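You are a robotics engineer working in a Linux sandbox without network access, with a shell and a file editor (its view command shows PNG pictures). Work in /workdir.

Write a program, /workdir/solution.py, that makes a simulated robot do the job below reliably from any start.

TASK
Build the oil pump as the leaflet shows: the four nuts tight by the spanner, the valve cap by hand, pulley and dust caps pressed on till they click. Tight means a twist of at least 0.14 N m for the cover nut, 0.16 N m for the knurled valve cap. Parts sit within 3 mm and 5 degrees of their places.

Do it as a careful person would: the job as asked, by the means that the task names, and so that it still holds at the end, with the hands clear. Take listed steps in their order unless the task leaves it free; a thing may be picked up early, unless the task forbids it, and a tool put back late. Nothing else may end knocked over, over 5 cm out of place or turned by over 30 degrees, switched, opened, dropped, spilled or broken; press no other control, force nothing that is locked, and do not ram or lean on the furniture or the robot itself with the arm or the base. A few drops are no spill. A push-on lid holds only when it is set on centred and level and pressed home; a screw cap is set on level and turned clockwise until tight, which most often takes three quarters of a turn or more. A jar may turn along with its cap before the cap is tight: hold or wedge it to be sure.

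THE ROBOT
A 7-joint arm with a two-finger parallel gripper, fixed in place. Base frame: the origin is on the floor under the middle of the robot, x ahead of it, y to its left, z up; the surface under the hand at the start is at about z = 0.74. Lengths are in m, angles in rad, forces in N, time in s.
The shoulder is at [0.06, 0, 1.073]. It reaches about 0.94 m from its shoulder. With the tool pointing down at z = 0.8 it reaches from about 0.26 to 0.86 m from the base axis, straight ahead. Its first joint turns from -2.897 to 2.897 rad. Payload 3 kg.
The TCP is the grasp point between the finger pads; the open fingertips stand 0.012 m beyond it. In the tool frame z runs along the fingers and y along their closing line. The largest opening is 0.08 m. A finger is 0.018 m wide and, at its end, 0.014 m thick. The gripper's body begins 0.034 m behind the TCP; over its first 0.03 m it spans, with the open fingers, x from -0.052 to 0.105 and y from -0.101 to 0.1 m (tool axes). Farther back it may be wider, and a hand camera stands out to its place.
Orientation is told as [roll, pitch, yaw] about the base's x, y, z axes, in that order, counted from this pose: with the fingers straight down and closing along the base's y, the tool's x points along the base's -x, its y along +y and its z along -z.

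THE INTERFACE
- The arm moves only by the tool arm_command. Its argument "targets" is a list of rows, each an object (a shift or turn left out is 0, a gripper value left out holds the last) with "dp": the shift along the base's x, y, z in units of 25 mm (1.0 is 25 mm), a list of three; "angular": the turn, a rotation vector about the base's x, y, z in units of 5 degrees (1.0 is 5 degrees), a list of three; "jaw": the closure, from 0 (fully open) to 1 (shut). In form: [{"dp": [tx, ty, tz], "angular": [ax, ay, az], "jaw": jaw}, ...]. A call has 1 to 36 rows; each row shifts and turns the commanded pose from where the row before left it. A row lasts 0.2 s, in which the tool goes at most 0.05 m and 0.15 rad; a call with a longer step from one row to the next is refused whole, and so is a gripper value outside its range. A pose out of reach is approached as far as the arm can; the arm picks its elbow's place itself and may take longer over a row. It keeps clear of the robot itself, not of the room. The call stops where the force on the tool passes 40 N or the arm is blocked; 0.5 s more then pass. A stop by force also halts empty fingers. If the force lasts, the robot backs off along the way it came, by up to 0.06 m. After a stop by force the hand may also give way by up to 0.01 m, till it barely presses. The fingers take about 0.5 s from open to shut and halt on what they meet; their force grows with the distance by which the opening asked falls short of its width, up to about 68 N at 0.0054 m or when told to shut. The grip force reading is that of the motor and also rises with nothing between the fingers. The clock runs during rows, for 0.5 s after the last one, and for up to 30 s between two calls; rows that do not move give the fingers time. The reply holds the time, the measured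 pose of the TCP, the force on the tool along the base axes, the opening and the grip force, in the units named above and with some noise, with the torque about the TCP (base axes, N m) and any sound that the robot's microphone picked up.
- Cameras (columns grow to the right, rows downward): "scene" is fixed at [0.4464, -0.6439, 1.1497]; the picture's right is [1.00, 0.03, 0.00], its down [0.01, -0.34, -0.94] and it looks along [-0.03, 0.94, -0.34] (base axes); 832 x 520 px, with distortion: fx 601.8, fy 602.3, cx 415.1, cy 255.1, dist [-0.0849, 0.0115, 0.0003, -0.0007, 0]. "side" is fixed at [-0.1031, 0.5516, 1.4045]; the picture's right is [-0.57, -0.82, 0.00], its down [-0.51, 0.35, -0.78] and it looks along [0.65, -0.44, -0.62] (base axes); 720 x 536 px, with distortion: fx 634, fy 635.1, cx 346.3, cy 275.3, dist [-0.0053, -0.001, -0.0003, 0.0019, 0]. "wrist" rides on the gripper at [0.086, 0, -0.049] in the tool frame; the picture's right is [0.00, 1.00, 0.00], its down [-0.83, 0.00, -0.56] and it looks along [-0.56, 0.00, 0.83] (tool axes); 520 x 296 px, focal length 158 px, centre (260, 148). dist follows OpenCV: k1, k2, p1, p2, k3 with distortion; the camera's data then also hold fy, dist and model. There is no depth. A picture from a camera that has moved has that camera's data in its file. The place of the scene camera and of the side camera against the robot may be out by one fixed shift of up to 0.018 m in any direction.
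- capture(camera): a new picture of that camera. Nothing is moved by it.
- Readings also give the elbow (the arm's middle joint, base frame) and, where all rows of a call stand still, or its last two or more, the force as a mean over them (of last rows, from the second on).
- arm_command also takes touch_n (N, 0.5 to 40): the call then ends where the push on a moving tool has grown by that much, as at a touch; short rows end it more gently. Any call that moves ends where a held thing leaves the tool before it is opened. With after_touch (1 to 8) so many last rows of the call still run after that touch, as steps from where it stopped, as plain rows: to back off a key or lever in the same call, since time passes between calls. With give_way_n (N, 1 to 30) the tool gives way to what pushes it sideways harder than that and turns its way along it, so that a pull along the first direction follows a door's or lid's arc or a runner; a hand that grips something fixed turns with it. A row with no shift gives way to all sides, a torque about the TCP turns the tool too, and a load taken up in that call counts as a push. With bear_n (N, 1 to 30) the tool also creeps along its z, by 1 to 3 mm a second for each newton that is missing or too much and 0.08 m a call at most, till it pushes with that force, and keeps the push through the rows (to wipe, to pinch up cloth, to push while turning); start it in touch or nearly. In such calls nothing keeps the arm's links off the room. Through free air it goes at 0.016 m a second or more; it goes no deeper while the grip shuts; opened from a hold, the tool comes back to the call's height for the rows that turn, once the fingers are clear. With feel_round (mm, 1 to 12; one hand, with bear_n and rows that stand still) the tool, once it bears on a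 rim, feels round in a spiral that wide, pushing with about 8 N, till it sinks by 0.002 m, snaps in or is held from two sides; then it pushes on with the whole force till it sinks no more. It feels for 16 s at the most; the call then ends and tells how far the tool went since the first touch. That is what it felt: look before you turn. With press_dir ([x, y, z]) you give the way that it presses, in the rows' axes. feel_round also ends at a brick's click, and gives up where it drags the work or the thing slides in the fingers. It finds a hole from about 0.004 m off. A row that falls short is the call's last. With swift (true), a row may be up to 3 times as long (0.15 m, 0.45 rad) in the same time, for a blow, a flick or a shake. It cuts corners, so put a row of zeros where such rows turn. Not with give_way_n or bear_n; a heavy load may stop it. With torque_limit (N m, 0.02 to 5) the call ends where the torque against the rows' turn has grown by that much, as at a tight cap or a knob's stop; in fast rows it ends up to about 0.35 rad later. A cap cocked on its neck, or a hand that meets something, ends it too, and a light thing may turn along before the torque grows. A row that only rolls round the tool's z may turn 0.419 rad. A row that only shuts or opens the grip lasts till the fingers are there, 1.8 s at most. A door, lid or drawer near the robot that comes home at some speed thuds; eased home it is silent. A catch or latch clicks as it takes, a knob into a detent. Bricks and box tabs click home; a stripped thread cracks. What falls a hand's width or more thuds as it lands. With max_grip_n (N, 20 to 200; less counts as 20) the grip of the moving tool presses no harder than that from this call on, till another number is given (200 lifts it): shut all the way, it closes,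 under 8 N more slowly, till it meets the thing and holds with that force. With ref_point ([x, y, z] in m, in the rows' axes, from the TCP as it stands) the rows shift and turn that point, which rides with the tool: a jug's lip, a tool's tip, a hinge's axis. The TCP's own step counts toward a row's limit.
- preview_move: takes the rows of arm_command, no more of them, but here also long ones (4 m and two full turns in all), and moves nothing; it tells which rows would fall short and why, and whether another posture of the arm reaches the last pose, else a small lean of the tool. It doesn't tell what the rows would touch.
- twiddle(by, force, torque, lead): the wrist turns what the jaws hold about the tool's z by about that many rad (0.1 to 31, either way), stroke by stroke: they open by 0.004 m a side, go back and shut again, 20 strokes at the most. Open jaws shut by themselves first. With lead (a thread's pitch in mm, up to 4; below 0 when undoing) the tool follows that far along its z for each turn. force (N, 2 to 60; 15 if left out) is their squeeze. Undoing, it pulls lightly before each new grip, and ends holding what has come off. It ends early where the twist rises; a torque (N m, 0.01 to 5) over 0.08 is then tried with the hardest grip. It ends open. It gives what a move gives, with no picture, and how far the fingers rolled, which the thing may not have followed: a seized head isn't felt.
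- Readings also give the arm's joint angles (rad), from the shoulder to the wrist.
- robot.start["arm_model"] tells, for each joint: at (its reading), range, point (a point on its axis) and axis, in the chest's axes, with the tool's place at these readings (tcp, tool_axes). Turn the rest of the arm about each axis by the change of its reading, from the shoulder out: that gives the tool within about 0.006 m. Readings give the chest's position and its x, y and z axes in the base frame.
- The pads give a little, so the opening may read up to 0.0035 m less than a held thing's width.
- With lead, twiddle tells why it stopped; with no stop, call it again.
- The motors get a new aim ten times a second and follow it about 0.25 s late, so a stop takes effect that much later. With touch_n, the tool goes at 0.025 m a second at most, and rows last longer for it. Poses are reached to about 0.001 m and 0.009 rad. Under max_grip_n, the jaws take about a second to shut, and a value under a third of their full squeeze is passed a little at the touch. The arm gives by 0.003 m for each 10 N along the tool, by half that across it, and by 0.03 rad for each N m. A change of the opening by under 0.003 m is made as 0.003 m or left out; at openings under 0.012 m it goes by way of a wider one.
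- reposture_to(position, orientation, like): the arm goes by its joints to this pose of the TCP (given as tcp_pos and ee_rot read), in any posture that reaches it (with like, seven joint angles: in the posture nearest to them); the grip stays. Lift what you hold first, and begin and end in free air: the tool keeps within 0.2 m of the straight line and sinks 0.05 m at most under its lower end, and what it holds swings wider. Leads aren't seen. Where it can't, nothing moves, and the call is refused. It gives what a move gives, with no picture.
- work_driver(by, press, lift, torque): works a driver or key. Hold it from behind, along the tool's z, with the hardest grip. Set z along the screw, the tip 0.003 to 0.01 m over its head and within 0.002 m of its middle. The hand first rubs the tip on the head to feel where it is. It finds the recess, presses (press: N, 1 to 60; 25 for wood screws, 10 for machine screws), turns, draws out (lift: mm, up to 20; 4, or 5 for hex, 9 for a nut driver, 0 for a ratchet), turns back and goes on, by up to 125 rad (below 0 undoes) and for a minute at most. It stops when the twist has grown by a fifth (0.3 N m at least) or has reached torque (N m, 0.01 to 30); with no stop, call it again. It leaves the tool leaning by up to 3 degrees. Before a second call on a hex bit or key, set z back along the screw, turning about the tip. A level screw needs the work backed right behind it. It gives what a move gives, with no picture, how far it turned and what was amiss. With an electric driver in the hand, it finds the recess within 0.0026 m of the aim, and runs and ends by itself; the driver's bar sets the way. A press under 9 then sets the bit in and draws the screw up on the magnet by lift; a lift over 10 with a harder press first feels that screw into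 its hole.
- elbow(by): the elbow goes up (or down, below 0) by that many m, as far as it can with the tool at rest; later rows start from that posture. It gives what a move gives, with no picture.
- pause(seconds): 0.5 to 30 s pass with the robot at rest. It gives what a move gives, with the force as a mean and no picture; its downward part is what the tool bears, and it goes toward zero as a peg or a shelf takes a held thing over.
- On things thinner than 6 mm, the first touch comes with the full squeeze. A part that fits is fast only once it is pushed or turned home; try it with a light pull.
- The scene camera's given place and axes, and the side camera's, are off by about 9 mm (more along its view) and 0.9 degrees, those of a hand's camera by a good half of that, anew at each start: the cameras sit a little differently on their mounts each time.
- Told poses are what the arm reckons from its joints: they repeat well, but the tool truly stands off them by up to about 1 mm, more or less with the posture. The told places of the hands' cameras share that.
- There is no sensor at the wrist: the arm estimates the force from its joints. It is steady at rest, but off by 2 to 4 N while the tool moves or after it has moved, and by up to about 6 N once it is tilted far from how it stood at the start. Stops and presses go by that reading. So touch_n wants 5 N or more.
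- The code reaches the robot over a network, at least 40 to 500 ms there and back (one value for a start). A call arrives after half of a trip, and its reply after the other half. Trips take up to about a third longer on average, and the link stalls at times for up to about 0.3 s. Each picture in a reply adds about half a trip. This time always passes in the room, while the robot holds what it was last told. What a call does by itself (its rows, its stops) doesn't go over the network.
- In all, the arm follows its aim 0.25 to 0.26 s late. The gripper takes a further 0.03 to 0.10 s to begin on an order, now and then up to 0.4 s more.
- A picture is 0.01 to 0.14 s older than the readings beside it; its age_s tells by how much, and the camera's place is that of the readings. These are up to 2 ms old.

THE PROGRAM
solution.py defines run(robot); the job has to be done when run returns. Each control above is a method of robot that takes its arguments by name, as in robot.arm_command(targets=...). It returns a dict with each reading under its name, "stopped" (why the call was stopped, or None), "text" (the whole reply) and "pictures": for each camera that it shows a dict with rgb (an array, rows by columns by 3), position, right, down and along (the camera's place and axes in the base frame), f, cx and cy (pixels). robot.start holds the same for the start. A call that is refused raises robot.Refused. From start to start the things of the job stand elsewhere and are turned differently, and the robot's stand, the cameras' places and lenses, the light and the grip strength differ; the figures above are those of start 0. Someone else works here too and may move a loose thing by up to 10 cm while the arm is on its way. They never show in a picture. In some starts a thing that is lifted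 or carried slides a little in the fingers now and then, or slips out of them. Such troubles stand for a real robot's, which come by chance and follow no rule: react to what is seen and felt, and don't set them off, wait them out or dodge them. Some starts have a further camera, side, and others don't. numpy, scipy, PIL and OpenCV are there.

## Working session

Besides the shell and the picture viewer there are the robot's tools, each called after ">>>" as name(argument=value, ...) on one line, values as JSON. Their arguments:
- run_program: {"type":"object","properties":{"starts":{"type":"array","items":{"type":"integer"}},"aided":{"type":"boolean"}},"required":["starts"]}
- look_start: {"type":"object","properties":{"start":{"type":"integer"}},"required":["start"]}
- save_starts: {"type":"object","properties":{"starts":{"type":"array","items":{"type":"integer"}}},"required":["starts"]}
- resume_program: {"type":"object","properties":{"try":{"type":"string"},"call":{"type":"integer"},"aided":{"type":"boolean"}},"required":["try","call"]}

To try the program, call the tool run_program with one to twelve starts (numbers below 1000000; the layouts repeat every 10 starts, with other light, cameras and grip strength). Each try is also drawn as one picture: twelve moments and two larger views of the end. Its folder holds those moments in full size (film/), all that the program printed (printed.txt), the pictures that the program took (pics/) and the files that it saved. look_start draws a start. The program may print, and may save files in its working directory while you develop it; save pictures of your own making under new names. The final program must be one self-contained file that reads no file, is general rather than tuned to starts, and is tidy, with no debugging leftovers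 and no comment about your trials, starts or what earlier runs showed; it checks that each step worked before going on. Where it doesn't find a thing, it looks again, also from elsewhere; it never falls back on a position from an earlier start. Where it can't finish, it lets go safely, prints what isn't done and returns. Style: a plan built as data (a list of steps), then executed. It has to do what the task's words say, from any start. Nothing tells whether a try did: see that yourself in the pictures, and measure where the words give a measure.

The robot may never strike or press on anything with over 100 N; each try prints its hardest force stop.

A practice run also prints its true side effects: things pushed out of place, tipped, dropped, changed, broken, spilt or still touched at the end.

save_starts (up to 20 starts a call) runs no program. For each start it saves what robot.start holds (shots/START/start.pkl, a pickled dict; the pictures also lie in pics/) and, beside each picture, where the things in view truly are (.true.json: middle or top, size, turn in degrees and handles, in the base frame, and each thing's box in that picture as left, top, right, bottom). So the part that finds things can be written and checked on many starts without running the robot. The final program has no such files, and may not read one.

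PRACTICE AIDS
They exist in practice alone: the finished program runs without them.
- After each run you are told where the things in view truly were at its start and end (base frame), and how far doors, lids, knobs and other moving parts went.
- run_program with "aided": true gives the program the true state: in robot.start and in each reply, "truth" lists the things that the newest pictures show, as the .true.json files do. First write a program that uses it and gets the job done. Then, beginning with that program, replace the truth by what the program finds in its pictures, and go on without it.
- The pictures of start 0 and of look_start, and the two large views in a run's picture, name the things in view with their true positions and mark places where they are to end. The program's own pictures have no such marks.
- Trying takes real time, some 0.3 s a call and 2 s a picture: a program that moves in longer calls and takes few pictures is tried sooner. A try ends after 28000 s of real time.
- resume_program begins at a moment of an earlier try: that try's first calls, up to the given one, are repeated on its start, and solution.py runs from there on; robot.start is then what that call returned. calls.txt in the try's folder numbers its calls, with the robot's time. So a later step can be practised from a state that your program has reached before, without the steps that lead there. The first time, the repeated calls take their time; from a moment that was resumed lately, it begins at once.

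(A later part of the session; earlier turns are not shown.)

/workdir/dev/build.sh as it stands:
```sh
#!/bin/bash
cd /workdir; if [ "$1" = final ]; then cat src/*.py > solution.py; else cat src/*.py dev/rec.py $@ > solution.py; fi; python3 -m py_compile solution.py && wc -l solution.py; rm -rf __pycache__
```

```bash
cd /workdir && for s in 62 66 61; do echo "--- $s"; cut -c1-190 runs/054_start$s/dbg.txt | head -90; done; ls runs/054_start62 runs/054_start62/film
```

```text
--- 62
[0 t0] == 0 look round (0, 0) cpu 0 real 0
[66 t71] == 15 flip (0, 0) cpu 38 real 106
[68 t106] visit spanner 1 (363.3,-34.1,24.0|91.8) 1.03 
[78 t118] visit spanner 1 (363.2,-33.8,24.0|91.8) 1.05 
[78 t118] grasp (363.2,-33.8,34.0|91.8) -> (363.3,-34.1,34.0|91.8)
[85 t126] took (363.3,-33.5,24.0|91.7) 1.03  hand (363.7,-33.4,49.9|91.7) hold (-0.2,0.0,-9.4|0.0) w13.2
[87 t135]    stop:   ['out of reach, approached as far as the arm can'] z175.7 [-4.6, -2.2, -1.5] w13.2
[87 t135] rolled out of reach, approached as far as the arm can [-1.153, -0.007, 1.868]
[110 t162] visit piston 1 (35.3,188.5,0.0|0.0) 1.19 
[110 t162] candidates spanner [('(57.0,157.9,-0.8|159.5|0.7,0.7)', np.float64(1.04))]
[116 t197] visit spanner FLIPPED 3 (56.9,157.9,-1.1|159.8|1.4,0.3) 1.04 
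[116 t197] searched (63.3,120.6,171.9|-163.1|-66.1,-0.5) missing [] last ('spanner', '(56.9,157.9,-1.1|159.8|1.4,0.3)', np.float64(1.04)) cpu 136
[132 t214] visit spanner FLIPPED 3 (57.1,157.7,-1.3|159.8|1.5,0.7) 1.05 
[132 t214] grasp None
[139 t227] took (56.9,157.8,-1.0|159.7|0.7,0.7) 1.08  hand (56.5,157.6,30.2|159.5|0.3,5.1) hold (0.9,0.0,-15.6|0.0|0.4,-4.3) w12.9
[141 t230] hold seen [-0.0, -0.0, -0.0] [0.0, -0.0, 0.0] 1.06  w12.9 (0.7,-0.1,-15.4|0.0|-0.1,-4.6)
[144 t234] put down (-30.4,136.2,0.0|159.5) hand (-30.9,135.8,31.5|159.4|0.8,5.5)
[146 t237] visit spanner FLIPPED 1 (-30.6,135.5,0.0|159.3) 1.07 
[146 t237] grasp (-30.6,135.5,12.6|159.3) -> (363.3,-34.1,36.6|91.8)
[153 t246] took (-30.5,135.8,0.0|159.1) 1.04  hand (-30.4,135.4,28.8|159.2) hold (0.1,0.0,-12.2|0.0) w12.9
[153 t246] FACE DOWN in hand
[153 t246] PRINT face down in hand
[153 t246] == 20 put the spanner back (0, 0) cpu 140 real 359
[155 t252] hold seen [-0.0, -0.0, -0.0] [-0.0, -0.0, -0.0] 0.95  w12.9 (0.0,0.0,-12.8|-0.0|-0.1,0.9)
[160 t258] visit spanner FLIPPED 1 (363.1,-33.8,24.0|91.6) 1.04 
[160 t258] PRINT the pump is built
[161 t259] end real 367 MB 389
--- 66
[0 t0] == 0 look round (0, 0) cpu 0 real 0
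[68 t73] candidates seal [('(116.8,8.5,8.1|-0.4|0.7,48.2)', np.float64(0.44)), ('(81.5,-1.1,114.4|88.1|-0.5,73.4)', np.float64(0.21)), ('(15.7,-0.2,29.1|-0.4|-5.7,8.9)', np.float64(0.21))]
[74 t109] visit seal 3 (117.2,8.6,7.0|-5.7|-2.9,44.1) 0.49 
[80 t118] visit seal 3 (79.7,6.8,116.2|-52.7|-0.6,58.1) 0.08 
[86 t126] visit seal 3 (18.0,-1.8,31.8|97.3|-3.2,17.0) 0.12 
[86 t126] == 15 flip (0, 0) cpu 66 real 159
[88 t132] visit spanner 1 (342.2,7.2,24.0|81.0) 1.02 
[98 t145] visit spanner 1 (342.0,7.0,24.0|81.1) 0.99 
[98 t145] grasp (342.0,7.0,34.0|81.1) -> (342.2,7.2,34.0|81.0)
[105 t153] took (341.9,7.0,24.0|81.1) 0.93  hand (342.1,7.0,49.4|81.1|0.0,0.2) hold (0.4,0.0,-10.5|0.0) w13.3
[106 t154]    stop: stopped in row 4: the held thing left the tool   z55.6 [-0.1, 0.3, -1.1] w0.0
[106 t154] PRINT flip: the part has slipped out of the fingers
[127 t175] visit spring 1 (-62.3,-8.8,10.0|0.0) 1.06 
[127 t175] candidates spanner [('(306.3,19.1,19.3|94.5|-1.4,4.8)', np.float64(0.95))]
[133 t211] visit spanner 3 (306.1,19.2,19.0|94.5|0.1,4.8) 0.96 
[133 t211] searched (270.7,30.3,45.1|101.4|0.1,0.2) missing [] last ('spanner', '(306.1,19.2,19.0|94.5|0.1,4.8)', np.float64(0.96)) cpu 155
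[147 t227] visit spanner 3 (306.2,19.1,19.2|94.5|-0.5,4.8) 0.96 
[147 t227] grasp (306.0,19.9,29.1|94.5|-0.5,4.8) -> (342.2,7.2,34.0|81.0)
[156 t239] took (306.3,19.0,19.1|94.6|-0.7,4.7) 0.91  hand (306.1,19.5,44.7|94.5|-0.5,4.6) hold (0.4,0.0,-9.6|0.0) w13.0
[158 t249]    stop:   ['out of reach, approached as far as the arm can'] z176.2 [1.7, -0.7, -4.4] w13.0
[158 t249] rolled out of reach, approached as far as the arm can [-1.209, -0.002, 2.62]
[160 t255]    stop:   ['out of reach, approached as far as the arm can'] z175.9 [-0.1, -1.0, -1.4] w79.8
[161 t255]    stop:   ['out of reach, approached as far as the arm can'] z175.9 [-0.5, 1.4, -1.0] w79.8
[182 t282] candidates spanner [('(-63.3,156.1,0.0|-161.7)', np.float64(1.02))]
[188 t318] visit spanner 3 (-63.3,156.5,-0.9|-161.8|1.2,0.4) 1.01 
[188 t318] searched (-56.8,144.3,172.8|-165.0|-69.3,-0.1) missing [] last ('spanner', '(-63.3,156.5,-0.9|-161.8|1.2,0.4)', np.float64(1.01)) cpu 250
[202 t331] visit spanner 3 (-63.7,156.2,-0.5|-162.0|0.8,0.7) 1.03 
[202 t331] grasp None
[206 t345]    stop: stopped in row 7: touch   z18.5 [1.0, 0.0, -0.6] w2.3
[208 t349] dragged to (-34.7,164.0,-0.5|-162.0|0.8,0.7) hand (-39.1,156.3,32.9|75.0|-0.1,-0.4)
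[214 t356] visit spanner 3 (-35.7,165.3,-0.7|-162.7|0.9,0.7) 1.03 
[214 t356] grasp None
[218 t369]    stop: stopped in row 6: touch   z20.2 [0.4, 0.0, 0.1] w2.3
[220 t374] dragged to (-6.7,157.5,-0.7|-162.7|0.9,0.7) hand (4.1,165.5,34.6|120.0|-0.1,-10.2)
[226 t380] visit spanner 3 (-8.0,159.2,-0.8|-163.0|1.3,0.9) 1.01 
[226 t380] grasp None
[231 t395]    stop: stopped in row 7: touch   z19.0 [0.5, -1.2, 0.3] w2.3
[233 t400] dragged to (21.0,166.9,-0.8|-163.0|1.3,0.9) hand (44.2,173.4,33.5|119.8|-0.1,-0.3)
[239 t405] visit spanner 3 (19.4,167.7,-0.6|-163.1|0.5,0.5) 0.98 
[239 t405] grasp None
[243 t419]    stop: stopped in row 6: touch   z18.7 [-0.2, 0.1, -1.3] w2.3
[245 t424] dragged to (-6.6,152.7,-0.6|-163.1|0.5,0.5) hand (-9.2,148.4,32.0|89.9)
[251 t429] visit spanner 3 (-4.7,154.2,-0.6|-163.2|1.1,0.5) 1.03 
[251 t429] grasp None
[260 t449] took (-4.9,154.0,-0.3|-163.2|1.1,0.7) 0.98  hand (-61.6,135.0,33.6|-163.1|0.5,25.1) hold (-46.7,-1.9,-41.6|0.2|1.0,-24.5) w28.1
[262 t452] hold seen [-0.0, -0.0, -0.0] [0.0, 0.0, -0.0] 1.04  w28.1 (-45.7,-2.0,-42.4|0.2|1.0,-24.6)
[265 t456] put down (-30.3,112.2,0.0|-163.2) hand (-85.8,93.2,32.8|-163.2|0.9,25.4)
[267 t460] visit spanner 1 (-29.6,112.4,0.0|-162.6) 1.10 
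[267 t460] grasp (-29.6,112.4,12.6|-162.6) -> (342.2,7.2,36.6|81.0)
[274 t470] took (-29.6,112.2,0.0|-162.7) 0.93  hand (-30.0,111.3,27.8|-162.4) hold (-0.3,0.0,-12.7|0.0) w13.0
[276 t478]    stop:   ['out of reach, approached as far as the arm can'] z175.9 [1.0, 1.1, -2.0] w13.0
[276 t478] rolled out of reach, approached as far as the arm can [-1.216, 0.0, 2.609]
[278 t483]    stop:   ['out of reach, approached as far as the arm can'] z175.1 [-0.6, 1.1, -2.5] w79.8
[279 t484]    stop:   ['out of reach, approached as far as the arm can'] z175.4 [1.0, 1.0, -1.7] w79.8
[300 t507] candidates spanner [('(-52.5,181.3,11.6|-10.8|-50.6,3.9)', np.float64(0.5))]
[306 t542] visit spanner 3 (-50.6,182.9,9.2|-7.0|-48.6,8.1) 0.62 
[306 t542] searched (-56.7,148.4,171.5|-165.5|-69.7,0.0) missing [] last ('spanner', '(-50.6,182.9,9.2|-7.0|-48.6,8.1)', np.float64(0.62)) cpu 369
[320 t554] visit spanner 3 (-30.0,176.1,7.7|-12.9|-68.4,0.1) 0.67 
[320 t554] grasp None
[324 t564]    stop: stopped in row 5: touch   z30.5 [1.6, 0.7, -1.7] w1.3
[326 t568] dragged to (-15.0,150.1,7.7|-12.9|-68.4,0.1) hand (9.1,161.9,44.3|105.0|-0.2,-10.1)
[332 t574] visit spanner 3 (-16.1,152.1,8.9|-15.6|-71.3,-2.7) 0.67 
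[332 t574] grasp None
[339 t587] took (-16.5,152.3,8.8|-14.5|-71.2,-1.6) 0.67  hand (15.9,148.1,32.7|160.1|-0.1,-25.6) hold (25.4,6.8,-20.9|166.3|-67.1,-35.4) w8.6
[341 t593] hold seen [2.5, -0.2, -1.6] [0.0, 4.7, 0.3] 0.24  w8.6 (25.4,6.8,-20.9|166.3|-67.1,-35.4)
[344 t598] put down (86.4,-125.2,14.6|-119.9|-71.1,-1.9) hand (73.7,-154.8,54.3|55.1|0.1,-25.4)
[350 t604] visit spanner FLIPPED 3 (100.6,-101.0,0.6|-122.4|-62.6,-6.7) 0.64 
[350 t604] grasp None
[353 t615] took (100.2,-103.8,-0.2|-122.8|-52.7,-3.3) 0.57  hand (87.2,-132.6,51.9|-129.4|0.1,-4.7) hold (25.4,6.8,-20.9|166.3|-67.1,-35.4) w21.6
[353 t615] PRINT flip: the fingers have no room at the spanner
[370 t635] visit spanner 3 (117.9,-86.3,0.0|56.7) 0.97 
[370 t635] grasp None
[377 t648] took (117.9,-86.5,0.0|56.8) 0.92  hand (102.0,-111.1,31.4|56.6|-0.1,5.1) hold (29.6,0.0,-12.9|0.0|-0.0,-5.0) w12.0
[379 t654] hold seen [-0.0, 0.0, -0.0] [-0.0, 0.0, -0.0] 0.87  w12.0 (31.4,-0.1,-12.5|0.0|0.1,-4.2)
[382 t658] put down (-53.7,136.9,0.0|56.5) hand (-70.4,111.0,30.7|56.5|-0.2,4.4)
[384 t661] visit spanner 1 (-54.2,136.2,0.0|56.4) 0.97 
[384 t661] grasp (-54.2,136.2,12.6|56.4) -> (342.2,7.2,36.6|81.0)
[391 t670] took (-54.4,136.4,0.0|56.6) 0.95  hand (-53.9,135.8,28.4|56.8) hold (-0.3,0.0,-12.7|0.0) w13.0
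[393 t680]    stop:   ['out of reach, approached as far as the arm can'] z176.3 [1.0, 0.0, -2.6] w13.0
[393 t680] rolled out of reach, approached as far as the arm can [-1.206, -0.003, 2.616]
[395 t686]    stop:   ['out of reach, approached as far as the arm can'] z176.1 [0.9, 0.6, -2.2] w79.8
[396 t687]    stop:   ['out of reach, approached as far as the arm can'] z176.6 [-0.4, 0.6, -1.7] w79.8
[417 t710] candidates spanner [('(-76.7,193.8,-0.7|171.4|-1.1,0.6)', np.float64(0.99)), ('(9.4,-69.2,55.7|-4.4|10.6,-22.6)', np.float64(0.39))]
[423 t744] visit spanner 3 (-75.9,195.3,-3.5|170.7|-0.0,2.0) 1.01 
[423 t744] searched (-56.9,148.7,171.8|-165.2|-69.1,-0.2) missing [] last ('spanner', '(-75.9,195.3,-3.5|170.7|-0.0,2.0)', np.float64(1.01)) cpu 465
[437 t757] visit spanner FLIPPED 3 (-76.6,193.7,0.0|171.4) 1.00 
[437 t757] grasp None
[441 t768]    stop: stopped in row 7: touch   z20.8 [1.3, 0.7, -1.0] w3.1
[443 t772] dragged to (-76.6,163.7,0.0|171.4) hand (-13.7,160.6,34.4|105.2|-0.0,-10.2)
[449 t777] visit spanner FLIPPED 3 (-75.1,170.6,-0.7|167.1|1.5,0.2) 1.03 
--- 61
[0 t0] == 0 look round (0, 0) cpu 0 real 0
[66 t102] == 15 flip (0, 0) cpu 38 real 123
[68 t137] visit spanner 1 (364.1,-32.0,24.0|92.8) 1.04 
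[78 t154] visit spanner 1 (364.6,-32.2,24.0|92.9) 1.02 
[78 t154] grasp (364.6,-32.2,34.0|92.9) -> (364.1,-32.0,34.0|92.8)
[85 t166] took (364.6,-32.1,24.0|92.9) 1.06  hand (364.5,-32.4,49.8|92.8|-0.1,-0.3) hold (-0.4,0.0,-9.8|0.0) w13.0
[87 t176]    stop:   ['out of reach, approached as far as the arm can'] z175.5 [-0.3, -0.8, -2.2] w13.0
[87 t176] rolled out of reach, approached as far as the arm can [-1.176, 0.001, 1.03]
[88 t178]    stop:  thud  z175.3 [-0.6, -0.8, -1.2] w80.0
[108 t211] candidates spanner [('(135.1,182.4,-0.5|-155.5|1.3,1.2)', np.float64(1.07))]
[114 t249] visit spanner 3 (134.8,182.9,-1.5|-155.3|1.5,0.7) 1.08 
[114 t249] searched (138.2,169.8,171.7|-165.7|-67.4,0.1) missing [] last ('spanner', '(134.8,182.9,-1.5|-155.3|1.5,0.7)', np.float64(1.08)) cpu 138
[130 t275] visit spanner 3 (135.0,183.4,-1.1|-155.3|1.6,0.6) 1.08 
[130 t275] grasp None
[137 t295] took (134.9,183.0,-0.6|-155.3|1.9,0.6) 1.09  hand (79.2,156.0,32.2|-155.2|1.2,15.1) hold (-55.1,-2.0,-32.7|0.1|0.8,-14.4) w28.1
[139 t300] hold seen [0.0, 0.0, 0.0] [-0.0, -0.0, -0.0] 1.06  w28.1 (-54.0,-2.1,-34.8|0.3|0.7,-16.8)
[142 t306] put down (137.8,112.1,0.0|99.6) hand (126.5,172.7,32.6|99.7|1.3,17.5)
[144 t309] visit spanner 1 (138.1,111.8,0.0|99.7) 1.10 
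[144 t309] grasp (138.1,111.8,12.6|99.7) -> (364.1,-32.0,36.6|92.8)
[152 t323] took (138.3,111.9,0.0|99.7) 1.00  hand (138.7,111.4,28.2|99.6) hold (-0.0,0.0,-12.6|0.0) w12.8
[154 t332]    stop:   ['out of reach, approached as far as the arm can'] z175.1 [-1.0, 0.3, -2.6] w12.8
[154 t332] rolled out of reach, approached as far as the arm can [-1.178, 0.0, 1.03]
[175 t368] candidates spanner [('(125.0,207.5,-1.2|179.0|-2.7,0.8)', np.float64(1.02))]
[181 t406] visit spanner FLIPPED 3 (124.6,206.9,-0.7|179.4|-1.2,0.3) 1.03 
[181 t406] searched (135.8,170.9,170.3|-165.8|-67.5,-0.0) missing [] last ('spanner', '(124.6,206.9,-0.7|179.4|-1.2,0.3)', np.float64(1.03)) cpu 238
[197 t432] visit spanner FLIPPED 3 (125.2,207.2,-0.4|179.4|-1.7,0.3) 0.99 
[197 t432] grasp None
[201 t448]    stop: stopped in row 6: touch   z20.3 [1.1, -1.3, -1.9] w1.4
[203 t453] dragged to (110.3,181.2,-0.4|179.4|-1.7,0.3) hand (84.1,185.9,33.8|89.9|0.2,-19.9)
[209 t461] visit spanner FLIPPED 3 (111.2,183.1,-0.6|-179.7|0.6,0.7) 1.02 
[209 t461] grasp None
[214 t479]    stop: stopped in row 5: touch   z21.4 [0.8, 1.2, -1.4] w1.4
[216 t484] dragged to (96.3,157.1,-0.6|-179.7|0.6,0.7) hand (162.0,157.7,36.2|105.2|-0.0,0.2)
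[222 t492] visit spanner FLIPPED 3 (97.7,160.1,-0.9|-179.9|1.3,0.6) 1.05 
[222 t492] grasp None
[226 t508]    stop: stopped in row 5: touch   z21.5 [2.2, 0.3, -0.8] w1.4
[228 t514] dragged to (123.6,175.2,-0.9|-179.9|1.3,0.6) hand (188.1,175.3,35.2|120.2)
[234 t521] visit spanner FLIPPED 3 (121.3,176.0,-0.8|-179.9|1.0,0.7) 1.04 
[234 t521] grasp None
[239 t538]    stop: stopped in row 7: touch   z18.8 [1.9, 0.5, -1.2] w1.4
[241 t544] dragged to (100.2,154.7,-0.8|-179.9|1.0,0.7) hand (115.6,151.7,34.2|105.1)
[247 t551] visit spanner FLIPPED 3 (100.3,156.9,-0.5|-179.5|1.4,0.9) 1.05 
[247 t551] grasp None
[251 t568]    stop: stopped in row 7: touch   z18.5 [1.5, 0.3, -1.5] w1.4
[253 t573] dragged to (85.2,182.9,-0.5|-179.5|1.4,0.9) hand (100.5,176.1,35.1|120.2)
[259 t581] visit spanner FLIPPED 3 (85.9,182.2,-1.1|-178.4|0.5,1.0) 1.02 
[259 t581] grasp None
[263 t595]    stop: stopped in row 6: touch   z18.4 [1.2, -0.6, -0.3] w1.4
[265 t601] dragged to (107.2,161.1,-1.1|-178.4|0.5,1.0) hand (102.8,163.5,33.6|105.4)
[265 t601] PRINT flip: there is no good hold on the spanner
[280 t621] visit spanner FLIPPED 3 (105.9,161.2,-0.3|-179.7|1.3,1.1) 1.05 
[280 t621] grasp None
[284 t636]    stop: stopped in row 7: touch   z19.1 [2.0, -0.1, -0.2] w1.4
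[286 t642] dragged to (131.8,176.3,-0.3|-179.7|1.3,1.1) hand (185.2,176.6,34.3|90.3)
[292 t649] visit spanner FLIPPED 3 (130.3,177.5,-0.6|-179.4|0.9,0.5) 1.02 
[292 t649] grasp None
[297 t665]    stop: stopped in row 3: touch   z21.7 [1.1, 1.4, 0.1] w1.4
[299 t670] dragged to (122.7,148.5,-0.6|-179.4|0.9,0.5) hand (198.3,149.3,37.0|90.0)
[305 t678] visit spanner FLIPPED 3 (123.3,151.5,-1.1|-179.6|1.0,0.6) 1.04 
[305 t678] grasp None
[313 t698] took (123.2,151.5,-1.0|-179.6|0.7,0.6) 1.07  hand (63.8,148.9,28.6|-179.4|-0.1,5.0) hold (-58.4,-1.9,-20.0|0.1|1.0,-4.4) w28.1
[315 t702] hold seen [0.0, 0.0, 0.0] [0.0, -0.0, -0.0] 0.82  w28.1 (-55.1,-0.9,-31.0|1.3|0.4,-13.7)
[318 t708] put down (-29.7,160.0,0.0|-149.5) hand (-83.1,128.9,30.3|-150.7|0.3,14.2)
[320 t713] visit spanner FLIPPED 1 (-27.9,160.1,0.0|-149.1) 1.11 
[320 t713] grasp (-27.9,160.1,12.6|-149.1) -> (364.1,-32.0,36.6|92.8)
[327 t727] took (-28.4,159.9,0.0|-149.3) 1.03  hand (-27.8,160.0,28.4|-149.5|0.3,-0.0) hold (-0.3,0.0,-13.4|0.0) w12.8
[327 t727] FACE DOWN in hand
[327 t727] PRINT face down in hand
[327 t727] == 20 put the spanner back (0, 0) cpu 302 real 804
[329 t733] hold seen [-0.0, 0.0, -0.0] [-0.0, 0.0, -0.0] 1.01  w12.8 (0.1,-0.1,-13.3|0.2|-0.3,0.7)
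[334 t741] visit spanner FLIPPED 1 (364.2,-32.0,24.0|92.5) 1.06 
[334 t741] PRINT the pump is built
[335 t744] end real 817 MB 386
runs/054_start62:
calls.txt
dbg.txt
film
film.png
pics
printed.txt
rec.pkl
solution.py
state_15.pkl
state_20.pkl

runs/054_start62/film:
00_0s.png
01_13s.png
02_36s.png
03_48s.png
04_59s.png
05_69s.png
06_118s.png
07_135s.png
08_155s.png
09_206s.png
10_245s.png
11_259s.png
```

View /workdir/runs/054_start62/film.png

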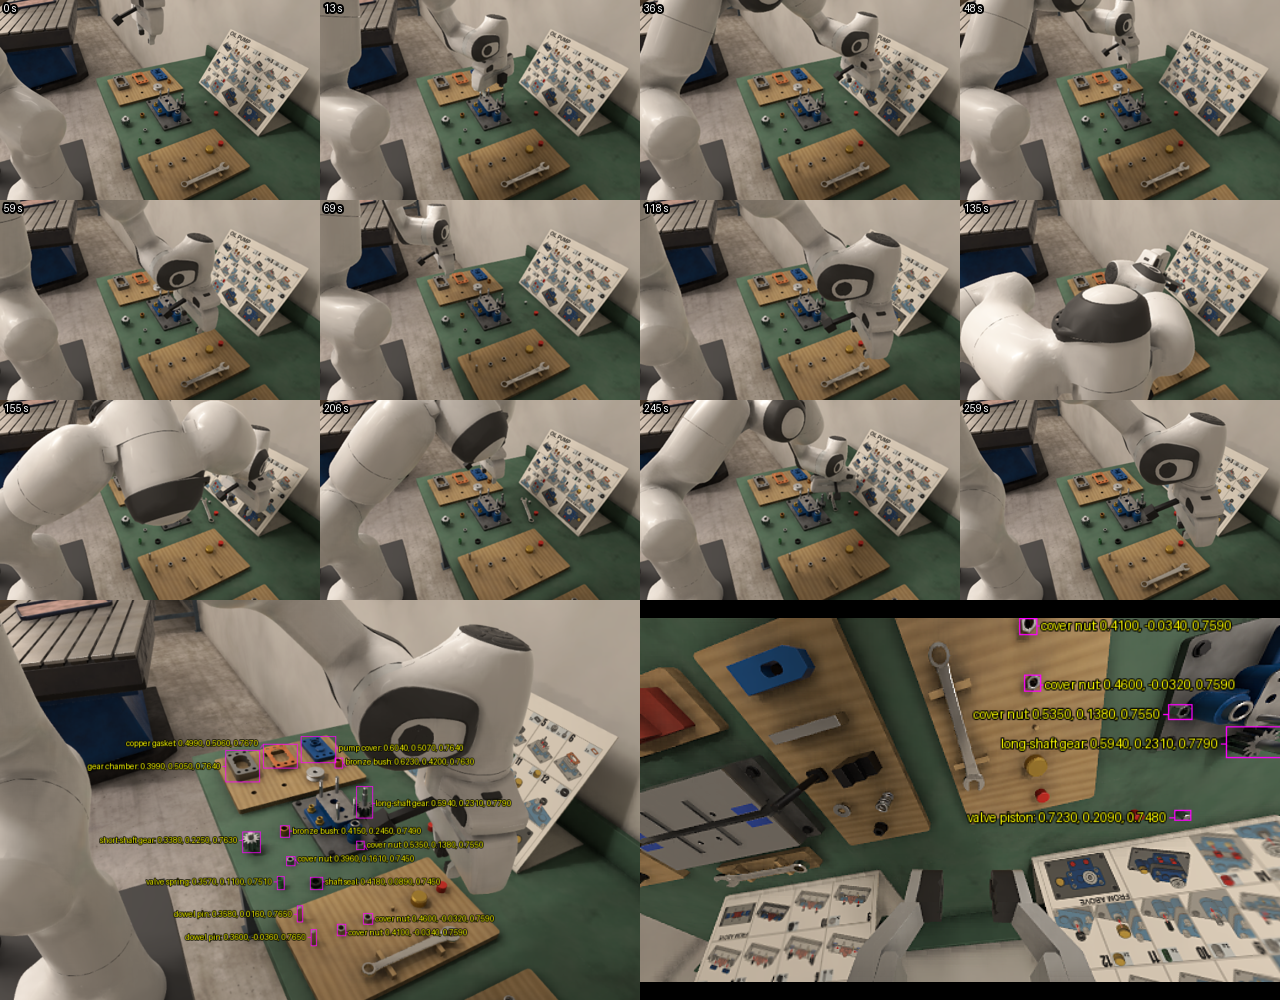

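```bash
cd /workdir && dev/build.sh && rm -rf dev/old/src_055 && cp -r src dev/old/src_055 && df -h /workdir | tail -1
```

```text
2082 solution.py
/dev/vda        252G   13G   69G  16% /
```

>>> run_program(starts=[70,71,72,73,74,75,76,77,78,79])

```text
start 70: the program ran to its end; ended at 2145 s after 1437 calls; force stops 0; side effects: none; picture: runs/055_start70/film.png
truly, at the start (base frame, m): bronze bush middle [0.61, 0.187, 0.749], turned 179.0 degrees; dowel pin middle [0.356, -0.103, 0.765], turned -85.0 degrees; bronze bush middle [0.646, 0.154, 0.749], turned -109.0 degrees; dowel pin middle [0.361, -0.155, 0.765], turned -85.0 degrees; shaft seal middle [0.582, -0.002, 0.745], turned -87.0 degrees; gear chamber middle [0.353, 0.446, 0.764], turned -96.0 degrees; copper gasket middle [0.452, 0.436, 0.767], turned -96.0 degrees; pump cover middle [0.557, 0.426, 0.764], turned -96.0 degrees; long-shaft gear middle [0.404, 0.104, 0.779], turned -151.0 degrees; short-shaft gear middle [0.325, 0.126, 0.763], turned 132.0 degrees; valve piston middle [0.359, 0.238, 0.748], turned -173.0 degrees; valve spring middle [0.51, -0.141, 0.765], turned -85.0 degrees; cover nut middle [0.406, -0.099, 0.759], turned -85.0 degrees; cover nut middle [0.411, -0.15, 0.759], turned -85.0 degrees; cover nut middle [0.462, 0.058, 0.755], turned 43.0 degrees; cover nut middle [0.46, -0.146, 0.759], turned -85.0 degrees
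truly, at the end (base frame, m): bronze bush middle [0.485, 0.159, 0.771], turned -151.0 degrees; dowel pin middle [0.485, 0.186, 0.789], turned -108.0 degrees; bronze bush middle [0.485, 0.129, 0.771], turned -48.0 degrees; dowel pin middle [0.485, 0.102, 0.789], turned -101.0 degrees; shaft seal middle [0.485, 0.159, 0.823], turned -131.0 degrees; gear chamber middle [0.485, 0.143, 0.79], turned -90.0 degrees; copper gasket middle [0.485, 0.144, 0.801], turned -91.0 degrees; pump cover middle [0.485, 0.144, 0.812], turned -90.0 degrees; long-shaft gear middle [0.485, 0.159, 0.806], turned -149.0 degrees; short-shaft gear middle [0.485, 0.129, 0.79], turned 75.0 degrees; valve piston middle [0.485, 0.062, 0.768], turned 150.0 degrees; valve spring middle [0.485, 0.062, 0.787], turned -54.0 degrees; cover nut middle [0.466, 0.186, 0.819], turned 12.0 degrees; cover nut middle [0.466, 0.102, 0.819], turned -97.0 degrees; cover nut middle [0.504, 0.102, 0.819], turned -63.0 degrees; cover nut middle [0.504, 0.186, 0.819], turned -66.0 degrees
move parts out of the corners of the pump: the nut is not where it was
set in the shaft seal: the seal does not go in
the pump is built

start 71: the program ran to its end; ended at 2005 s after 1351 calls; force stops 0; side effects: none; picture: runs/055_start71/film.png
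truly, at the start (base frame, m): bronze bush middle [0.559, 0.029, 0.749], turned 125.0 degrees; dowel pin middle [0.331, -0.173, 0.765], turned -131.0 degrees; bronze bush middle [0.706, -0.175, 0.749], turned 93.0 degrees; dowel pin middle [0.296, -0.212, 0.765], turned -131.0 degrees; shaft seal middle [0.541, -0.165, 0.755], turned -139.0 degrees; gear chamber middle [0.748, 0.157, 0.764], turned -138.0 degrees; copper gasket middle [0.815, 0.082, 0.767], turned -138.0 degrees; pump cover middle [0.885, 0.004, 0.764], turned -138.0 degrees; long-shaft gear middle [0.468, -0.035, 0.779], turned 45.0 degrees; short-shaft gear middle [0.681, -0.243, 0.763], turned -40.0 degrees; valve piston middle [0.496, -0.088, 0.748], turned -50.0 degrees; valve spring middle [0.469, -0.105, 0.751], turned -87.0 degrees; cover nut middle [0.416, -0.071, 0.745], turned 152.0 degrees; cover nut middle [0.334, -0.245, 0.759], turned -131.0 degrees; cover nut middle [0.406, -0.239, 0.759], turned -131.0 degrees; cover nut middle [0.371, -0.278, 0.759], turned -131.0 degrees
truly, at the end (base frame, m): bronze bush middle [0.611, -0.145, 0.771], turned 110.0 degrees; dowel pin middle [0.651, -0.105, 0.789], turned 168.0 degrees; bronze bush middle [0.632, -0.124, 0.771], turned 19.0 degrees; dowel pin middle [0.592, -0.164, 0.789], turned -176.0 degrees; shaft seal middle [0.632, -0.124, 0.823], turned -93.0 degrees; gear chamber middle [0.622, -0.135, 0.79], turned -135.0 degrees; copper gasket middle [0.622, -0.135, 0.801], turned -135.0 degrees; pump cover middle [0.622, -0.134, 0.812], turned -135.0 degrees; long-shaft gear middle [0.632, -0.124, 0.806], turned 30.0 degrees; short-shaft gear middle [0.611, -0.145, 0.79], turned -14.0 degrees; valve piston middle [0.563, -0.193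, 0.768], turned -47.0 degrees; valve spring middle [0.563, -0.193, 0.787], turned -85.0 degrees; cover nut middle [0.605, -0.178, 0.819], turned 96.0 degrees; cover nut middle [0.578, -0.151, 0.819], turned 177.0 degrees; cover nut middle [0.638, -0.092, 0.819], turned -91.0 degrees; cover nut middle [0.665, -0.119, 0.819], turned -167.0 degrees
the pump is built

start 72: the program ran to its end; ended at 451 s after 246 calls; force stops 1, the hardest at 40 N; side effects: none; picture: runs/055_start72/film.png
truly, at the start (base frame, m): bronze bush middle [0.623, 0.42, 0.763], turned -89.0 degrees; dowel pin middle [0.358, 0.016, 0.765], turned -88.0 degrees; bronze bush middle [0.415, 0.245, 0.749], turned 75.0 degrees; dowel pin middle [0.36, -0.036, 0.765], turned -88.0 degrees; shaft seal middle [0.418, 0.089, 0.745], turned 160.0 degrees; gear chamber middle [0.399, 0.505, 0.764], turned -89.0 degrees; copper gasket middle [0.499, 0.506, 0.767], turned -89.0 degrees; pump cover middle [0.604, 0.507, 0.764], turned -89.0 degrees; long-shaft gear middle [0.594, 0.231, 0.779], turned 73.0 degrees; short-shaft gear middle [0.338, 0.225, 0.763], turned 140.0 degrees; valve piston middle [0.705, 0.212, 0.748], turned 122.0 degrees; valve spring middle [0.357, 0.11, 0.751], turned -161.0 degrees; cover nut middle [0.396, 0.161, 0.745], turned 112.0 degrees; cover nut middle [0.41, -0.034, 0.759], turned -88.0 degrees; cover nut middle [0.535, 0.138, 0.755], turned -107.0 degrees; cover nut middle [0.46, -0.032, 0.759], turned -88.0 degrees
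truly, at the end (base frame, m): bronze bush middle [0.623, 0.42, 0.763], turned -89.0 degrees; dowel pin middle [0.358, 0.016, 0.765], turned -88.0 degrees; bronze bush middle [0.415, 0.245, 0.749], turned 75.0 degrees; dowel pin middle [0.36, -0.036, 0.765], turned -88.0 degrees; shaft seal middle [0.418, 0.089, 0.745], turned 160.0 degrees; gear chamber middle [0.399, 0.505, 0.764], turned -89.0 degrees; copper gasket middle [0.499, 0.506, 0.767], turned -89.0 degrees; pump cover middle [0.604, 0.507, 0.764], turned -89.0 degrees; long-shaft gear middle [0.594, 0.231, 0.779], turned 73.0 degrees; short-shaft gear middle [0.338, 0.225, 0.763], turned 140.0 degrees; valve piston middle [0.705, 0.212, 0.748], turned 122.0 degrees; valve spring middle [0.357, 0.11, 0.751], turned -161.0 degrees; cover nut middle [0.396, 0.161, 0.745], turned 112.0 degrees; cover nut middle [0.41, -0.034, 0.759], turned -88.0 degrees; cover nut middle [0.535, 0.138, 0.755], turned -107.0 degrees; cover nut middle [0.46, -0.032, 0.759], turned -88.0 degrees
move parts out of the corners of the pump: the fingers did not close well on the nut
move parts out of the corners of the pump: the fingers did not close well on the nut
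move parts out of the corners of the pump: the fingers did not close well on the nut
move parts out of the corners of the pump: the fingers did not close well on the nut
move parts out of the corners of the pump: the nut is not where it was
move parts out of the corners of the pump: the fingers did not close well on the nut
move parts out of the corners of the pump: the fingers did not close well on the nut
move parts out of the corners of the pump: the fingers did not close well on the nut
not done: move parts out of the corners of the pump, set in a bush, set in a bush, set in a dowel, set in a dowel, set on the chamber, set in the long gear, set in the short gear, lay on the gasket, set on the cover, run down a nut, run down a nut, run down a nut, run down a nut, take the spanner, tighten a nut, tighten a nut, tighten a nut, tighten a nut, put the spanner back, set in the piston, set in the spring, screw on the valve cap, set in the shaft seal, press the seal home, press on the pulley, press on a dust cap, press on a dust cap

start 73: the program ran to its end; ended at 2085 s after 1366 calls; force stops 0; side effects: none; picture: runs/055_start73/film.png
truly, at the start (base frame, m): bronze bush middle [0.724, 0.442, 0.763], turned -91.0 degrees; dowel pin middle [0.463, 0.045, 0.765], turned -92.0 degrees; bronze bush middle [0.496, 0.221, 0.749], turned 92.0 degrees; dowel pin middle [0.461, -0.007, 0.765], turned -92.0 degrees; shaft seal middle [0.687, 0.284, 0.745], turned 22.0 degrees; gear chamber middle [0.503, 0.533, 0.764], turned -91.0 degrees; copper gasket middle [0.603, 0.531, 0.767], turned -91.0 degrees; pump cover middle [0.708, 0.529, 0.764], turned -91.0 degrees; long-shaft gear middle [0.506, 0.272, 0.779], turned -73.0 degrees;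 short-shaft gear middle [0.395, 0.182, 0.763], turned -58.0 degrees; valve piston middle [0.441, 0.268, 0.748], turned -139.0 degrees; valve spring middle [0.773, -0.024, 0.751], turned 66.0 degrees; cover nut middle [0.444, 0.233, 0.745], turned 113.0 degrees; cover nut middle [0.511, -0.01, 0.759], turned -92.0 degrees; cover nut middle [0.563, 0.04, 0.759], turned -92.0 degrees; cover nut middle [0.561, -0.012, 0.759], turned -92.0 degrees
truly, at the end (base frame, m): bronze bush middle [0.584, 0.229, 0.771], turned -75.0 degrees; dowel pin middle [0.585, 0.286, 0.789], turned -138.0 degrees; bronze bush middle [0.585, 0.259, 0.771], turned 153.0 degrees; dowel pin middle [0.585, 0.202, 0.789], turned -137.0 degrees; shaft seal middle [0.585, 0.259, 0.823], turned -67.0 degrees; gear chamber middle [0.585, 0.244, 0.79], turned -91.0 degrees; copper gasket middle [0.586, 0.244, 0.801], turned -90.0 degrees; pump cover middle [0.585, 0.244, 0.812], turned -90.0 degrees; long-shaft gear middle [0.585, 0.259, 0.806], turned -75.0 degrees; short-shaft gear middle [0.585, 0.229, 0.79], turned -60.0 degrees; valve piston middle [0.585, 0.163, 0.768], turned -153.0 degrees; valve spring middle [0.585, 0.162, 0.787], turned 128.0 degrees; cover nut middle [0.604, 0.202, 0.819], turned 77.0 degrees; cover nut middle [0.566, 0.202, 0.819], turned -161.0 degrees; cover nut middle [0.566, 0.286, 0.819], turned -44.0 degrees; cover nut middle [0.604, 0.286, 0.819], turned -123.0 degrees
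the pump is built

start 74: the program ran to its end; ended at 2133 s after 1395 calls; force stops 0; side effects: none; picture: runs/055_start74/film.png
truly, at the start (base frame, m): bronze bush middle [0.255, 0.436, 0.749], turned -83.0 degrees; dowel pin middle [0.332, 0.33, 0.765], turned -53.0 degrees; bronze bush middle [0.108, 0.412, 0.749], turned 50.0 degrees; dowel pin middle [0.363, 0.288, 0.765], turned -53.0 degrees; shaft seal middle [0.371, 0.545, 0.745], turned -152.0 degrees; gear chamber middle [-0.046, 0.66, 0.764], turned -49.0 degrees; copper gasket middle [0.03, 0.725, 0.767], turned -49.0 degrees; pump cover middle [0.11, 0.793, 0.764], turned -49.0 degrees; long-shaft gear middle [0.171, 0.45, 0.779], turned 105.0 degrees; short-shaft gear middle [0.079, 0.622, 0.767], turned -49.0 degrees; valve piston middle [0.292, 0.634, 0.748], turned 5.0 degrees; valve spring middle [0.403, 0.629, 0.751], turned 117.0 degrees; cover nut middle [0.176, 0.38, 0.745], turned -99.0 degrees; cover nut middle [0.403, 0.318, 0.759], turned -53.0 degrees; cover nut middle [0.412, 0.39, 0.759], turned -53.0 degrees; cover nut middle [0.443, 0.348, 0.759], turned -53.0 degrees
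truly, at the end (base frame, m): bronze bush middle [0.266, 0.562, 0.771], turned 2.0 degrees; dowel pin middle [0.247, 0.58, 0.789], turned -45.0 degrees; bronze bush middle [0.287, 0.54, 0.771], turned 21.0 degrees; dowel pin middle [0.306, 0.521, 0.789], turned -62.0 degrees; shaft seal middle [0.266, 0.561, 0.823], turned 105.0 degrees; gear chamber middle [0.276, 0.551, 0.79], turned -45.0 degrees; copper gasket middle [0.276, 0.551, 0.801], turned -45.0 degrees; pump cover middle [0.276, 0.551, 0.812], turned -45.0 degrees; long-shaft gear middle [0.266, 0.562, 0.806], turned 104.0 degrees; short-shaft gear middle [0.287, 0.54, 0.79], turned -60.0 degrees; valve piston middle [0.334, 0.493, 0.768], turned -106.0 degrees; valve spring middle [0.334, 0.493, 0.787], turned 146.0 degrees; cover nut middle [0.32, 0.535, 0.819], turned -114.0 degrees; cover nut middle [0.293, 0.508, 0.819], turned -100.0 degrees; cover nut middle [0.233, 0.567, 0.819], turned -1.0 degrees; cover nut middle [0.26, 0.594, 0.819], turned -64.0 degrees
set on the chamber: the chamber does not go in
the pump is built

start 75: the program ran to its end; ended at 2679 s after 1635 calls; force stops 1, the hardest at 40 N; side effects: none; picture: runs/055_start75/film.png
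truly, at the start (base frame, m): bronze bush middle [0.152, 0.77, 0.763], turned -48.0 degrees; dowel pin middle [0.317, 0.336, 0.765], turned -37.0 degrees; bronze bush middle [0.162, 0.572, 0.759], turned -88.0 degrees; dowel pin middle [0.358, 0.304, 0.765], turned -37.0 degrees; shaft seal middle [0.361, 0.678, 0.745], turned 26.0 degrees; gear chamber middle [-0.072, 0.687, 0.764], turned -48.0 degrees; copper gasket middle [0.003, 0.754, 0.767], turned -48.0 degrees; pump cover middle [0.081, 0.823, 0.764], turned -48.0 degrees; long-shaft gear middle [0.307, 0.621, 0.779], turned 53.0 degrees; short-shaft gear middle [0.16, 0.449, 0.763], turned -35.0 degrees; valve piston middle [0.19, 0.399, 0.748], turned 79.0 degrees; valve spring middle [0.086, 0.5, 0.751], turned 56.0 degrees; cover nut middle [0.347, 0.375, 0.759], turned -37.0 degrees; cover nut middle [0.388, 0.344, 0.759], turned -37.0 degrees; cover nut middle [0.277, 0.512, 0.755], turned -53.0 degrees; cover nut middle [0.418, 0.384, 0.759], turned -37.0 degrees
truly, at the end (base frame, m): bronze bush middle [0.252, 0.576, 0.771], turned -48.0 degrees; dowel pin middle [0.212, 0.616, 0.789], turned -95.0 degrees; bronze bush middle [0.231, 0.597, 0.771], turned -119.0 degrees; dowel pin middle [0.271, 0.557, 0.789], turned -84.0 degrees; shaft seal middle [0.231, 0.597, 0.823], turned 41.0 degrees; gear chamber middle [0.242, 0.586, 0.79], turned -45.0 degrees; copper gasket middle [0.241, 0.587, 0.801], turned -45.0 degrees; pump cover middle [0.241, 0.586, 0.812], turned -45.0 degrees; long-shaft gear middle [0.231, 0.597, 0.806], turned 60.0 degrees; short-shaft gear middle [0.252, 0.576, 0.79], turned -45.0 degrees; valve piston middle [0.299, 0.528, 0.768], turned 65.0 degrees; valve spring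 middle [0.299, 0.528, 0.787], turned 26.0 degrees; cover nut middle [0.198, 0.602, 0.819], turned -11.0 degrees; cover nut middle [0.258, 0.543, 0.819], turned -113.0 degrees; cover nut middle [0.284, 0.57, 0.819], turned -52.0 degrees; cover nut middle [0.225, 0.629, 0.819], turned -74.0 degrees
set in the short gear: the part has slipped out of the fingers
tighten a nut: the part has slipped out of the fingers
tighten a nut: the fingers did not close well on the spanner
tighten a nut: the fingers did not close well on the spanner
tighten a nut: the fingers did not close well on the spanner
tighten a nut: the fingers did not close well on the spanner
tighten a nut: the fingers did not close well on the spanner
the pump is built

start 76: the program ran to its end; ended at 2198 s after 1431 calls; force stops 0; side effects: none; picture: runs/055_start76/film.png
truly, at the start (base frame, m): bronze bush middle [0.466, 0.557, 0.749], turned 88.0 degrees; dowel pin middle [0.435, 0.31, 0.765], turned -53.0 degrees; bronze bush middle [0.278, 0.429, 0.749], turned 39.0 degrees; dowel pin middle [0.467, 0.268, 0.765], turned -53.0 degrees; shaft seal middle [0.474, 0.436, 0.751], turned -117.0 degrees; gear chamber middle [0.088, 0.601, 0.764], turned -39.0 degrees; copper gasket middle [0.15, 0.679, 0.767], turned -39.0 degrees; pump cover middle [0.216, 0.76, 0.764], turned -39.0 degrees; long-shaft gear middle [0.219, 0.403, 0.779], turned -172.0 degrees; short-shaft gear middle [0.297, 0.324, 0.763], turned 134.0 degrees; valve piston middle [0.504, 0.492, 0.748], turned -94.0 degrees; valve spring middle [0.332, 0.553, 0.761], turned -137.0 degrees; cover nut middle [0.264, 0.363, 0.745], turned -119.0 degrees; cover nut middle [0.507, 0.298, 0.759], turned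 -53.0 degrees; cover nut middle [0.429, 0.429, 0.755], turned 150.0 degrees; cover nut middle [0.547, 0.328, 0.759], turned -53.0 degrees
truly, at the end (base frame, m): bronze bush middle [0.372, 0.526, 0.771], turned 42.0 degrees; dowel pin middle [0.353, 0.545, 0.789], turned -98.0 degrees; bronze bush middle [0.393, 0.505, 0.771], turned 96.0 degrees; dowel pin middle [0.413, 0.486, 0.789], turned -85.0 degrees; shaft seal middle [0.372, 0.526, 0.823], turned -170.0 degrees; gear chamber middle [0.383, 0.515, 0.79], turned -45.0 degrees; copper gasket middle [0.383, 0.516, 0.801], turned -45.0 degrees; pump cover middle [0.383, 0.515, 0.812], turned -45.0 degrees; long-shaft gear middle [0.372, 0.526, 0.806], turned -180.0 degrees; short-shaft gear middle [0.393, 0.505, 0.79], turned 165.0 degrees; valve piston middle [0.44, 0.457, 0.768], turned -46.0 degrees; cover nut middle [0.34, 0.532, 0.819], turned -64.0 degrees; cover nut middle [0.399, 0.472, 0.819], turned -102.0 degrees; cover nut middle [0.426, 0.499, 0.819], turned 165.0 degrees; cover nut middle [0.366, 0.559, 0.819], turned -74.0 degrees; knurled valve cap middle [0.441, 0.457, 0.795], turned 37.0 degrees
the seal has left its place
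the pump is built

start 77: the program ran to its end; ended at 2516 s after 1395 calls; force stops 0; side effects: none; picture: runs/055_start77/film.png
truly, at the start (base frame, m): bronze bush middle [0.27, 0.743, 0.763], turned -43.0 degrees; dowel pin middle [0.397, 0.235, 0.765], turned -32.0 degrees; bronze bush middle [0.243, 0.513, 0.759], turned -160.0 degrees; dowel pin middle [0.441, 0.207, 0.765], turned -32.0 degrees; shaft seal middle [0.257, 0.335, 0.745], turned -35.0 degrees; gear chamber middle [0.163, 0.424, 0.75], turned 17.0 degrees; copper gasket middle [0.123, 0.712, 0.767], turned -43.0 degrees; pump cover middle [0.194, 0.789, 0.764], turned -43.0 degrees; long-shaft gear middle [0.132, 0.561, 0.783], turned -43.0 degrees; short-shaft gear middle [0.31, 0.378, 0.763], turned 168.0 degrees; valve piston middle [0.483, 0.588, 0.748], turned 61.0 degrees; valve spring middle [0.378, 0.594, 0.751], turned -134.0 degrees; cover nut middle [0.423, 0.277, 0.759], turned -32.0 degrees; cover nut middle [0.467, 0.25, 0.759], turned -32.0 degrees; cover nut middle [0.363, 0.416, 0.755], turned 29.0 degrees; cover nut middle [0.494, 0.292, 0.759], turned -32.0 degrees
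truly, at the end (base frame, m): bronze bush middle [0.322, 0.505, 0.771], turned -30.0 degrees; dowel pin middle [0.282, 0.545, 0.789], turned -63.0 degrees; bronze bush middle [0.301, 0.526, 0.771], turned -128.0 degrees; dowel pin middle [0.341, 0.486, 0.789], turned -62.0 degrees; shaft seal middle [0.301, 0.526, 0.823], turned -19.0 degrees; gear chamber middle [0.312, 0.515, 0.79], turned -45.0 degrees; copper gasket middle [0.312, 0.515, 0.801], turned -45.0 degrees; pump cover middle [0.312, 0.516, 0.812], turned -46.0 degrees; long-shaft gear middle [0.301, 0.526, 0.806], turned -60.0 degrees; short-shaft gear middle [0.322, 0.505, 0.79], turned -165.0 degrees; valve piston middle [0.37, 0.457, 0.768], turned 91.0 degrees; valve spring middle [0.37, 0.457, 0.787], turned 131.0 degrees; cover nut middle [0.269, 0.532, 0.819], turned 56.0 degrees; cover nut middle [0.328, 0.472, 0.819], turned -55.0 degrees; cover nut middle [0.355, 0.499, 0.819], turned 49.0 degrees; cover nut middle [0.296, 0.559, 0.819], turned -19.0 degrees
the pump is built

start 78: the program ran to its end; ended at 2063 s after 1400 calls; force stops 0; side effects: none; picture: runs/055_start78/film.png
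truly, at the start (base frame, m): bronze bush middle [-0.001, 0.44, 0.749], turned 106.0 degrees; dowel pin middle [0.304, 0.307, 0.765], turned -46.0 degrees; bronze bush middle [0.307, 0.495, 0.759], turned 64.0 degrees; dowel pin middle [0.34, 0.269, 0.765], turned -46.0 degrees; shaft seal middle [0.21, 0.357, 0.745], turned 126.0 degrees; gear chamber middle [-0.052, 0.65, 0.764], turned -43.0 degrees; copper gasket middle [0.016, 0.723, 0.767], turned -43.0 degrees; pump cover middle [0.088, 0.799, 0.764], turned -43.0 degrees; long-shaft gear middle [0.185, 0.457, 0.779], turned -79.0 degrees; short-shaft gear middle [0.275, 0.59, 0.763], turned 28.0 degrees; valve piston middle [0.13, 0.387, 0.748], turned -134.0 degrees; valve spring middle [0.313, 0.622, 0.751], turned -31.0 degrees; cover nut middle [0.154, 0.354, 0.745], turned -91.0 degrees; cover nut middle [0.377, 0.303, 0.759], turned -46.0 degrees; cover nut middle [0.248, 0.447, 0.755], turned -85.0 degrees; cover nut middle [0.413, 0.338, 0.759], turned -46.0 degrees
truly, at the end (base frame, m): bronze bush middle [0.252, 0.505, 0.771], turned 90.0 degrees; dowel pin middle [0.212, 0.545, 0.789], turned -92.0 degrees; dowel pin middle [0.271, 0.486, 0.789], turned -92.0 degrees; shaft seal middle [0.231, 0.526, 0.823], turned 140.0 degrees; gear chamber middle [0.241, 0.515, 0.79], turned -45.0 degrees; copper gasket middle [0.242, 0.516, 0.801], turned -45.0 degrees; pump cover middle [0.241, 0.515, 0.812], turned -45.0 degrees; long-shaft gear middle [0.23, 0.526, 0.806], turned -76.0 degrees; short-shaft gear middle [0.252, 0.504, 0.79], turned -60.0 degrees; valve piston middle [0.299, 0.458, 0.768], turned -149.0 degrees; valve spring middle [0.299, 0.457, 0.787], turned -105.0 degrees; cover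 nut middle [0.198, 0.532, 0.819], turned -54.0 degrees; cover nut middle [0.257, 0.472, 0.819], turned -108.0 degrees; cover nut middle [0.284, 0.499, 0.819], turned -114.0 degrees; cover nut middle [0.225, 0.559, 0.819], turned -81.0 degrees; knurled valve cap middle [0.299, 0.457, 0.795], turned 15.0 degrees
the pump is built

start 79: the program ran to its end; ended at 2172 s after 1432 calls; force stops 0; side effects: none; picture: runs/055_start79/film.png
truly, at the start (base frame, m): bronze bush middle [0.687, 0.3, 0.749], turned 175.0 degrees; dowel pin middle [0.406, 0.088, 0.765], turned -91.0 degrees; bronze bush middle [0.389, 0.233, 0.749], turned -171.0 degrees; dowel pin middle [0.405, 0.036, 0.765], turned -91.0 degrees; shaft seal middle [0.665, 0.148, 0.745], turned -20.0 degrees; gear chamber middle [0.415, 0.583, 0.764], turned -90.0 degrees; copper gasket middle [0.515, 0.583, 0.767], turned -90.0 degrees; pump cover middle [0.62, 0.583, 0.764], turned -90.0 degrees; long-shaft gear middle [0.414, 0.373, 0.779], turned 52.0 degrees; short-shaft gear middle [0.639, 0.333, 0.763], turned 90.0 degrees; valve piston middle [0.602, 0.258, 0.748], turned -141.0 degrees; valve spring middle [0.629, 0.193, 0.751], turned -175.0 degrees; cover nut middle [0.456, 0.087, 0.759], turned -91.0 degrees; cover nut middle [0.455, 0.035, 0.759], turned -91.0 degrees; cover nut middle [0.51, 0.218, 0.755], turned -34.0 degrees; cover nut middle [0.505, 0.034, 0.759], turned -91.0 degrees
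truly, at the end (base frame, m): bronze bush middle [0.535, 0.309, 0.771], turned -109.0 degrees; dowel pin middle [0.535, 0.336, 0.789], turned -151.0 degrees; bronze bush middle [0.535, 0.279, 0.771], turned -156.0 degrees; dowel pin middle [0.535, 0.252, 0.789], turned -137.0 degrees; shaft seal middle [0.535, 0.309, 0.823], turned 7.0 degrees; gear chamber middle [0.535, 0.294, 0.79], turned -90.0 degrees; copper gasket middle [0.535, 0.294, 0.801], turned -90.0 degrees; pump cover middle [0.535, 0.294, 0.812], turned -90.0 degrees; long-shaft gear middle [0.535, 0.309, 0.806], turned 30.0 degrees; short-shaft gear middle [0.535, 0.279, 0.79], turned 45.0 degrees; valve piston middle [0.535, 0.212, 0.768], turned 115.0 degrees; valve spring middle [0.534, 0.212, 0.787], turned -118.0 degrees; cover nut middle [0.516, 0.336, 0.819], turned -45.0 degrees; cover nut middle [0.516, 0.252, 0.819], turned -134.0 degrees; cover nut middle [0.554, 0.252, 0.819], turned -97.0 degrees; cover nut middle [0.554, 0.336, 0.819], turned -124.0 degrees
set in a bush: the bush is not where it was
the bush has left its place
the pump is built
```

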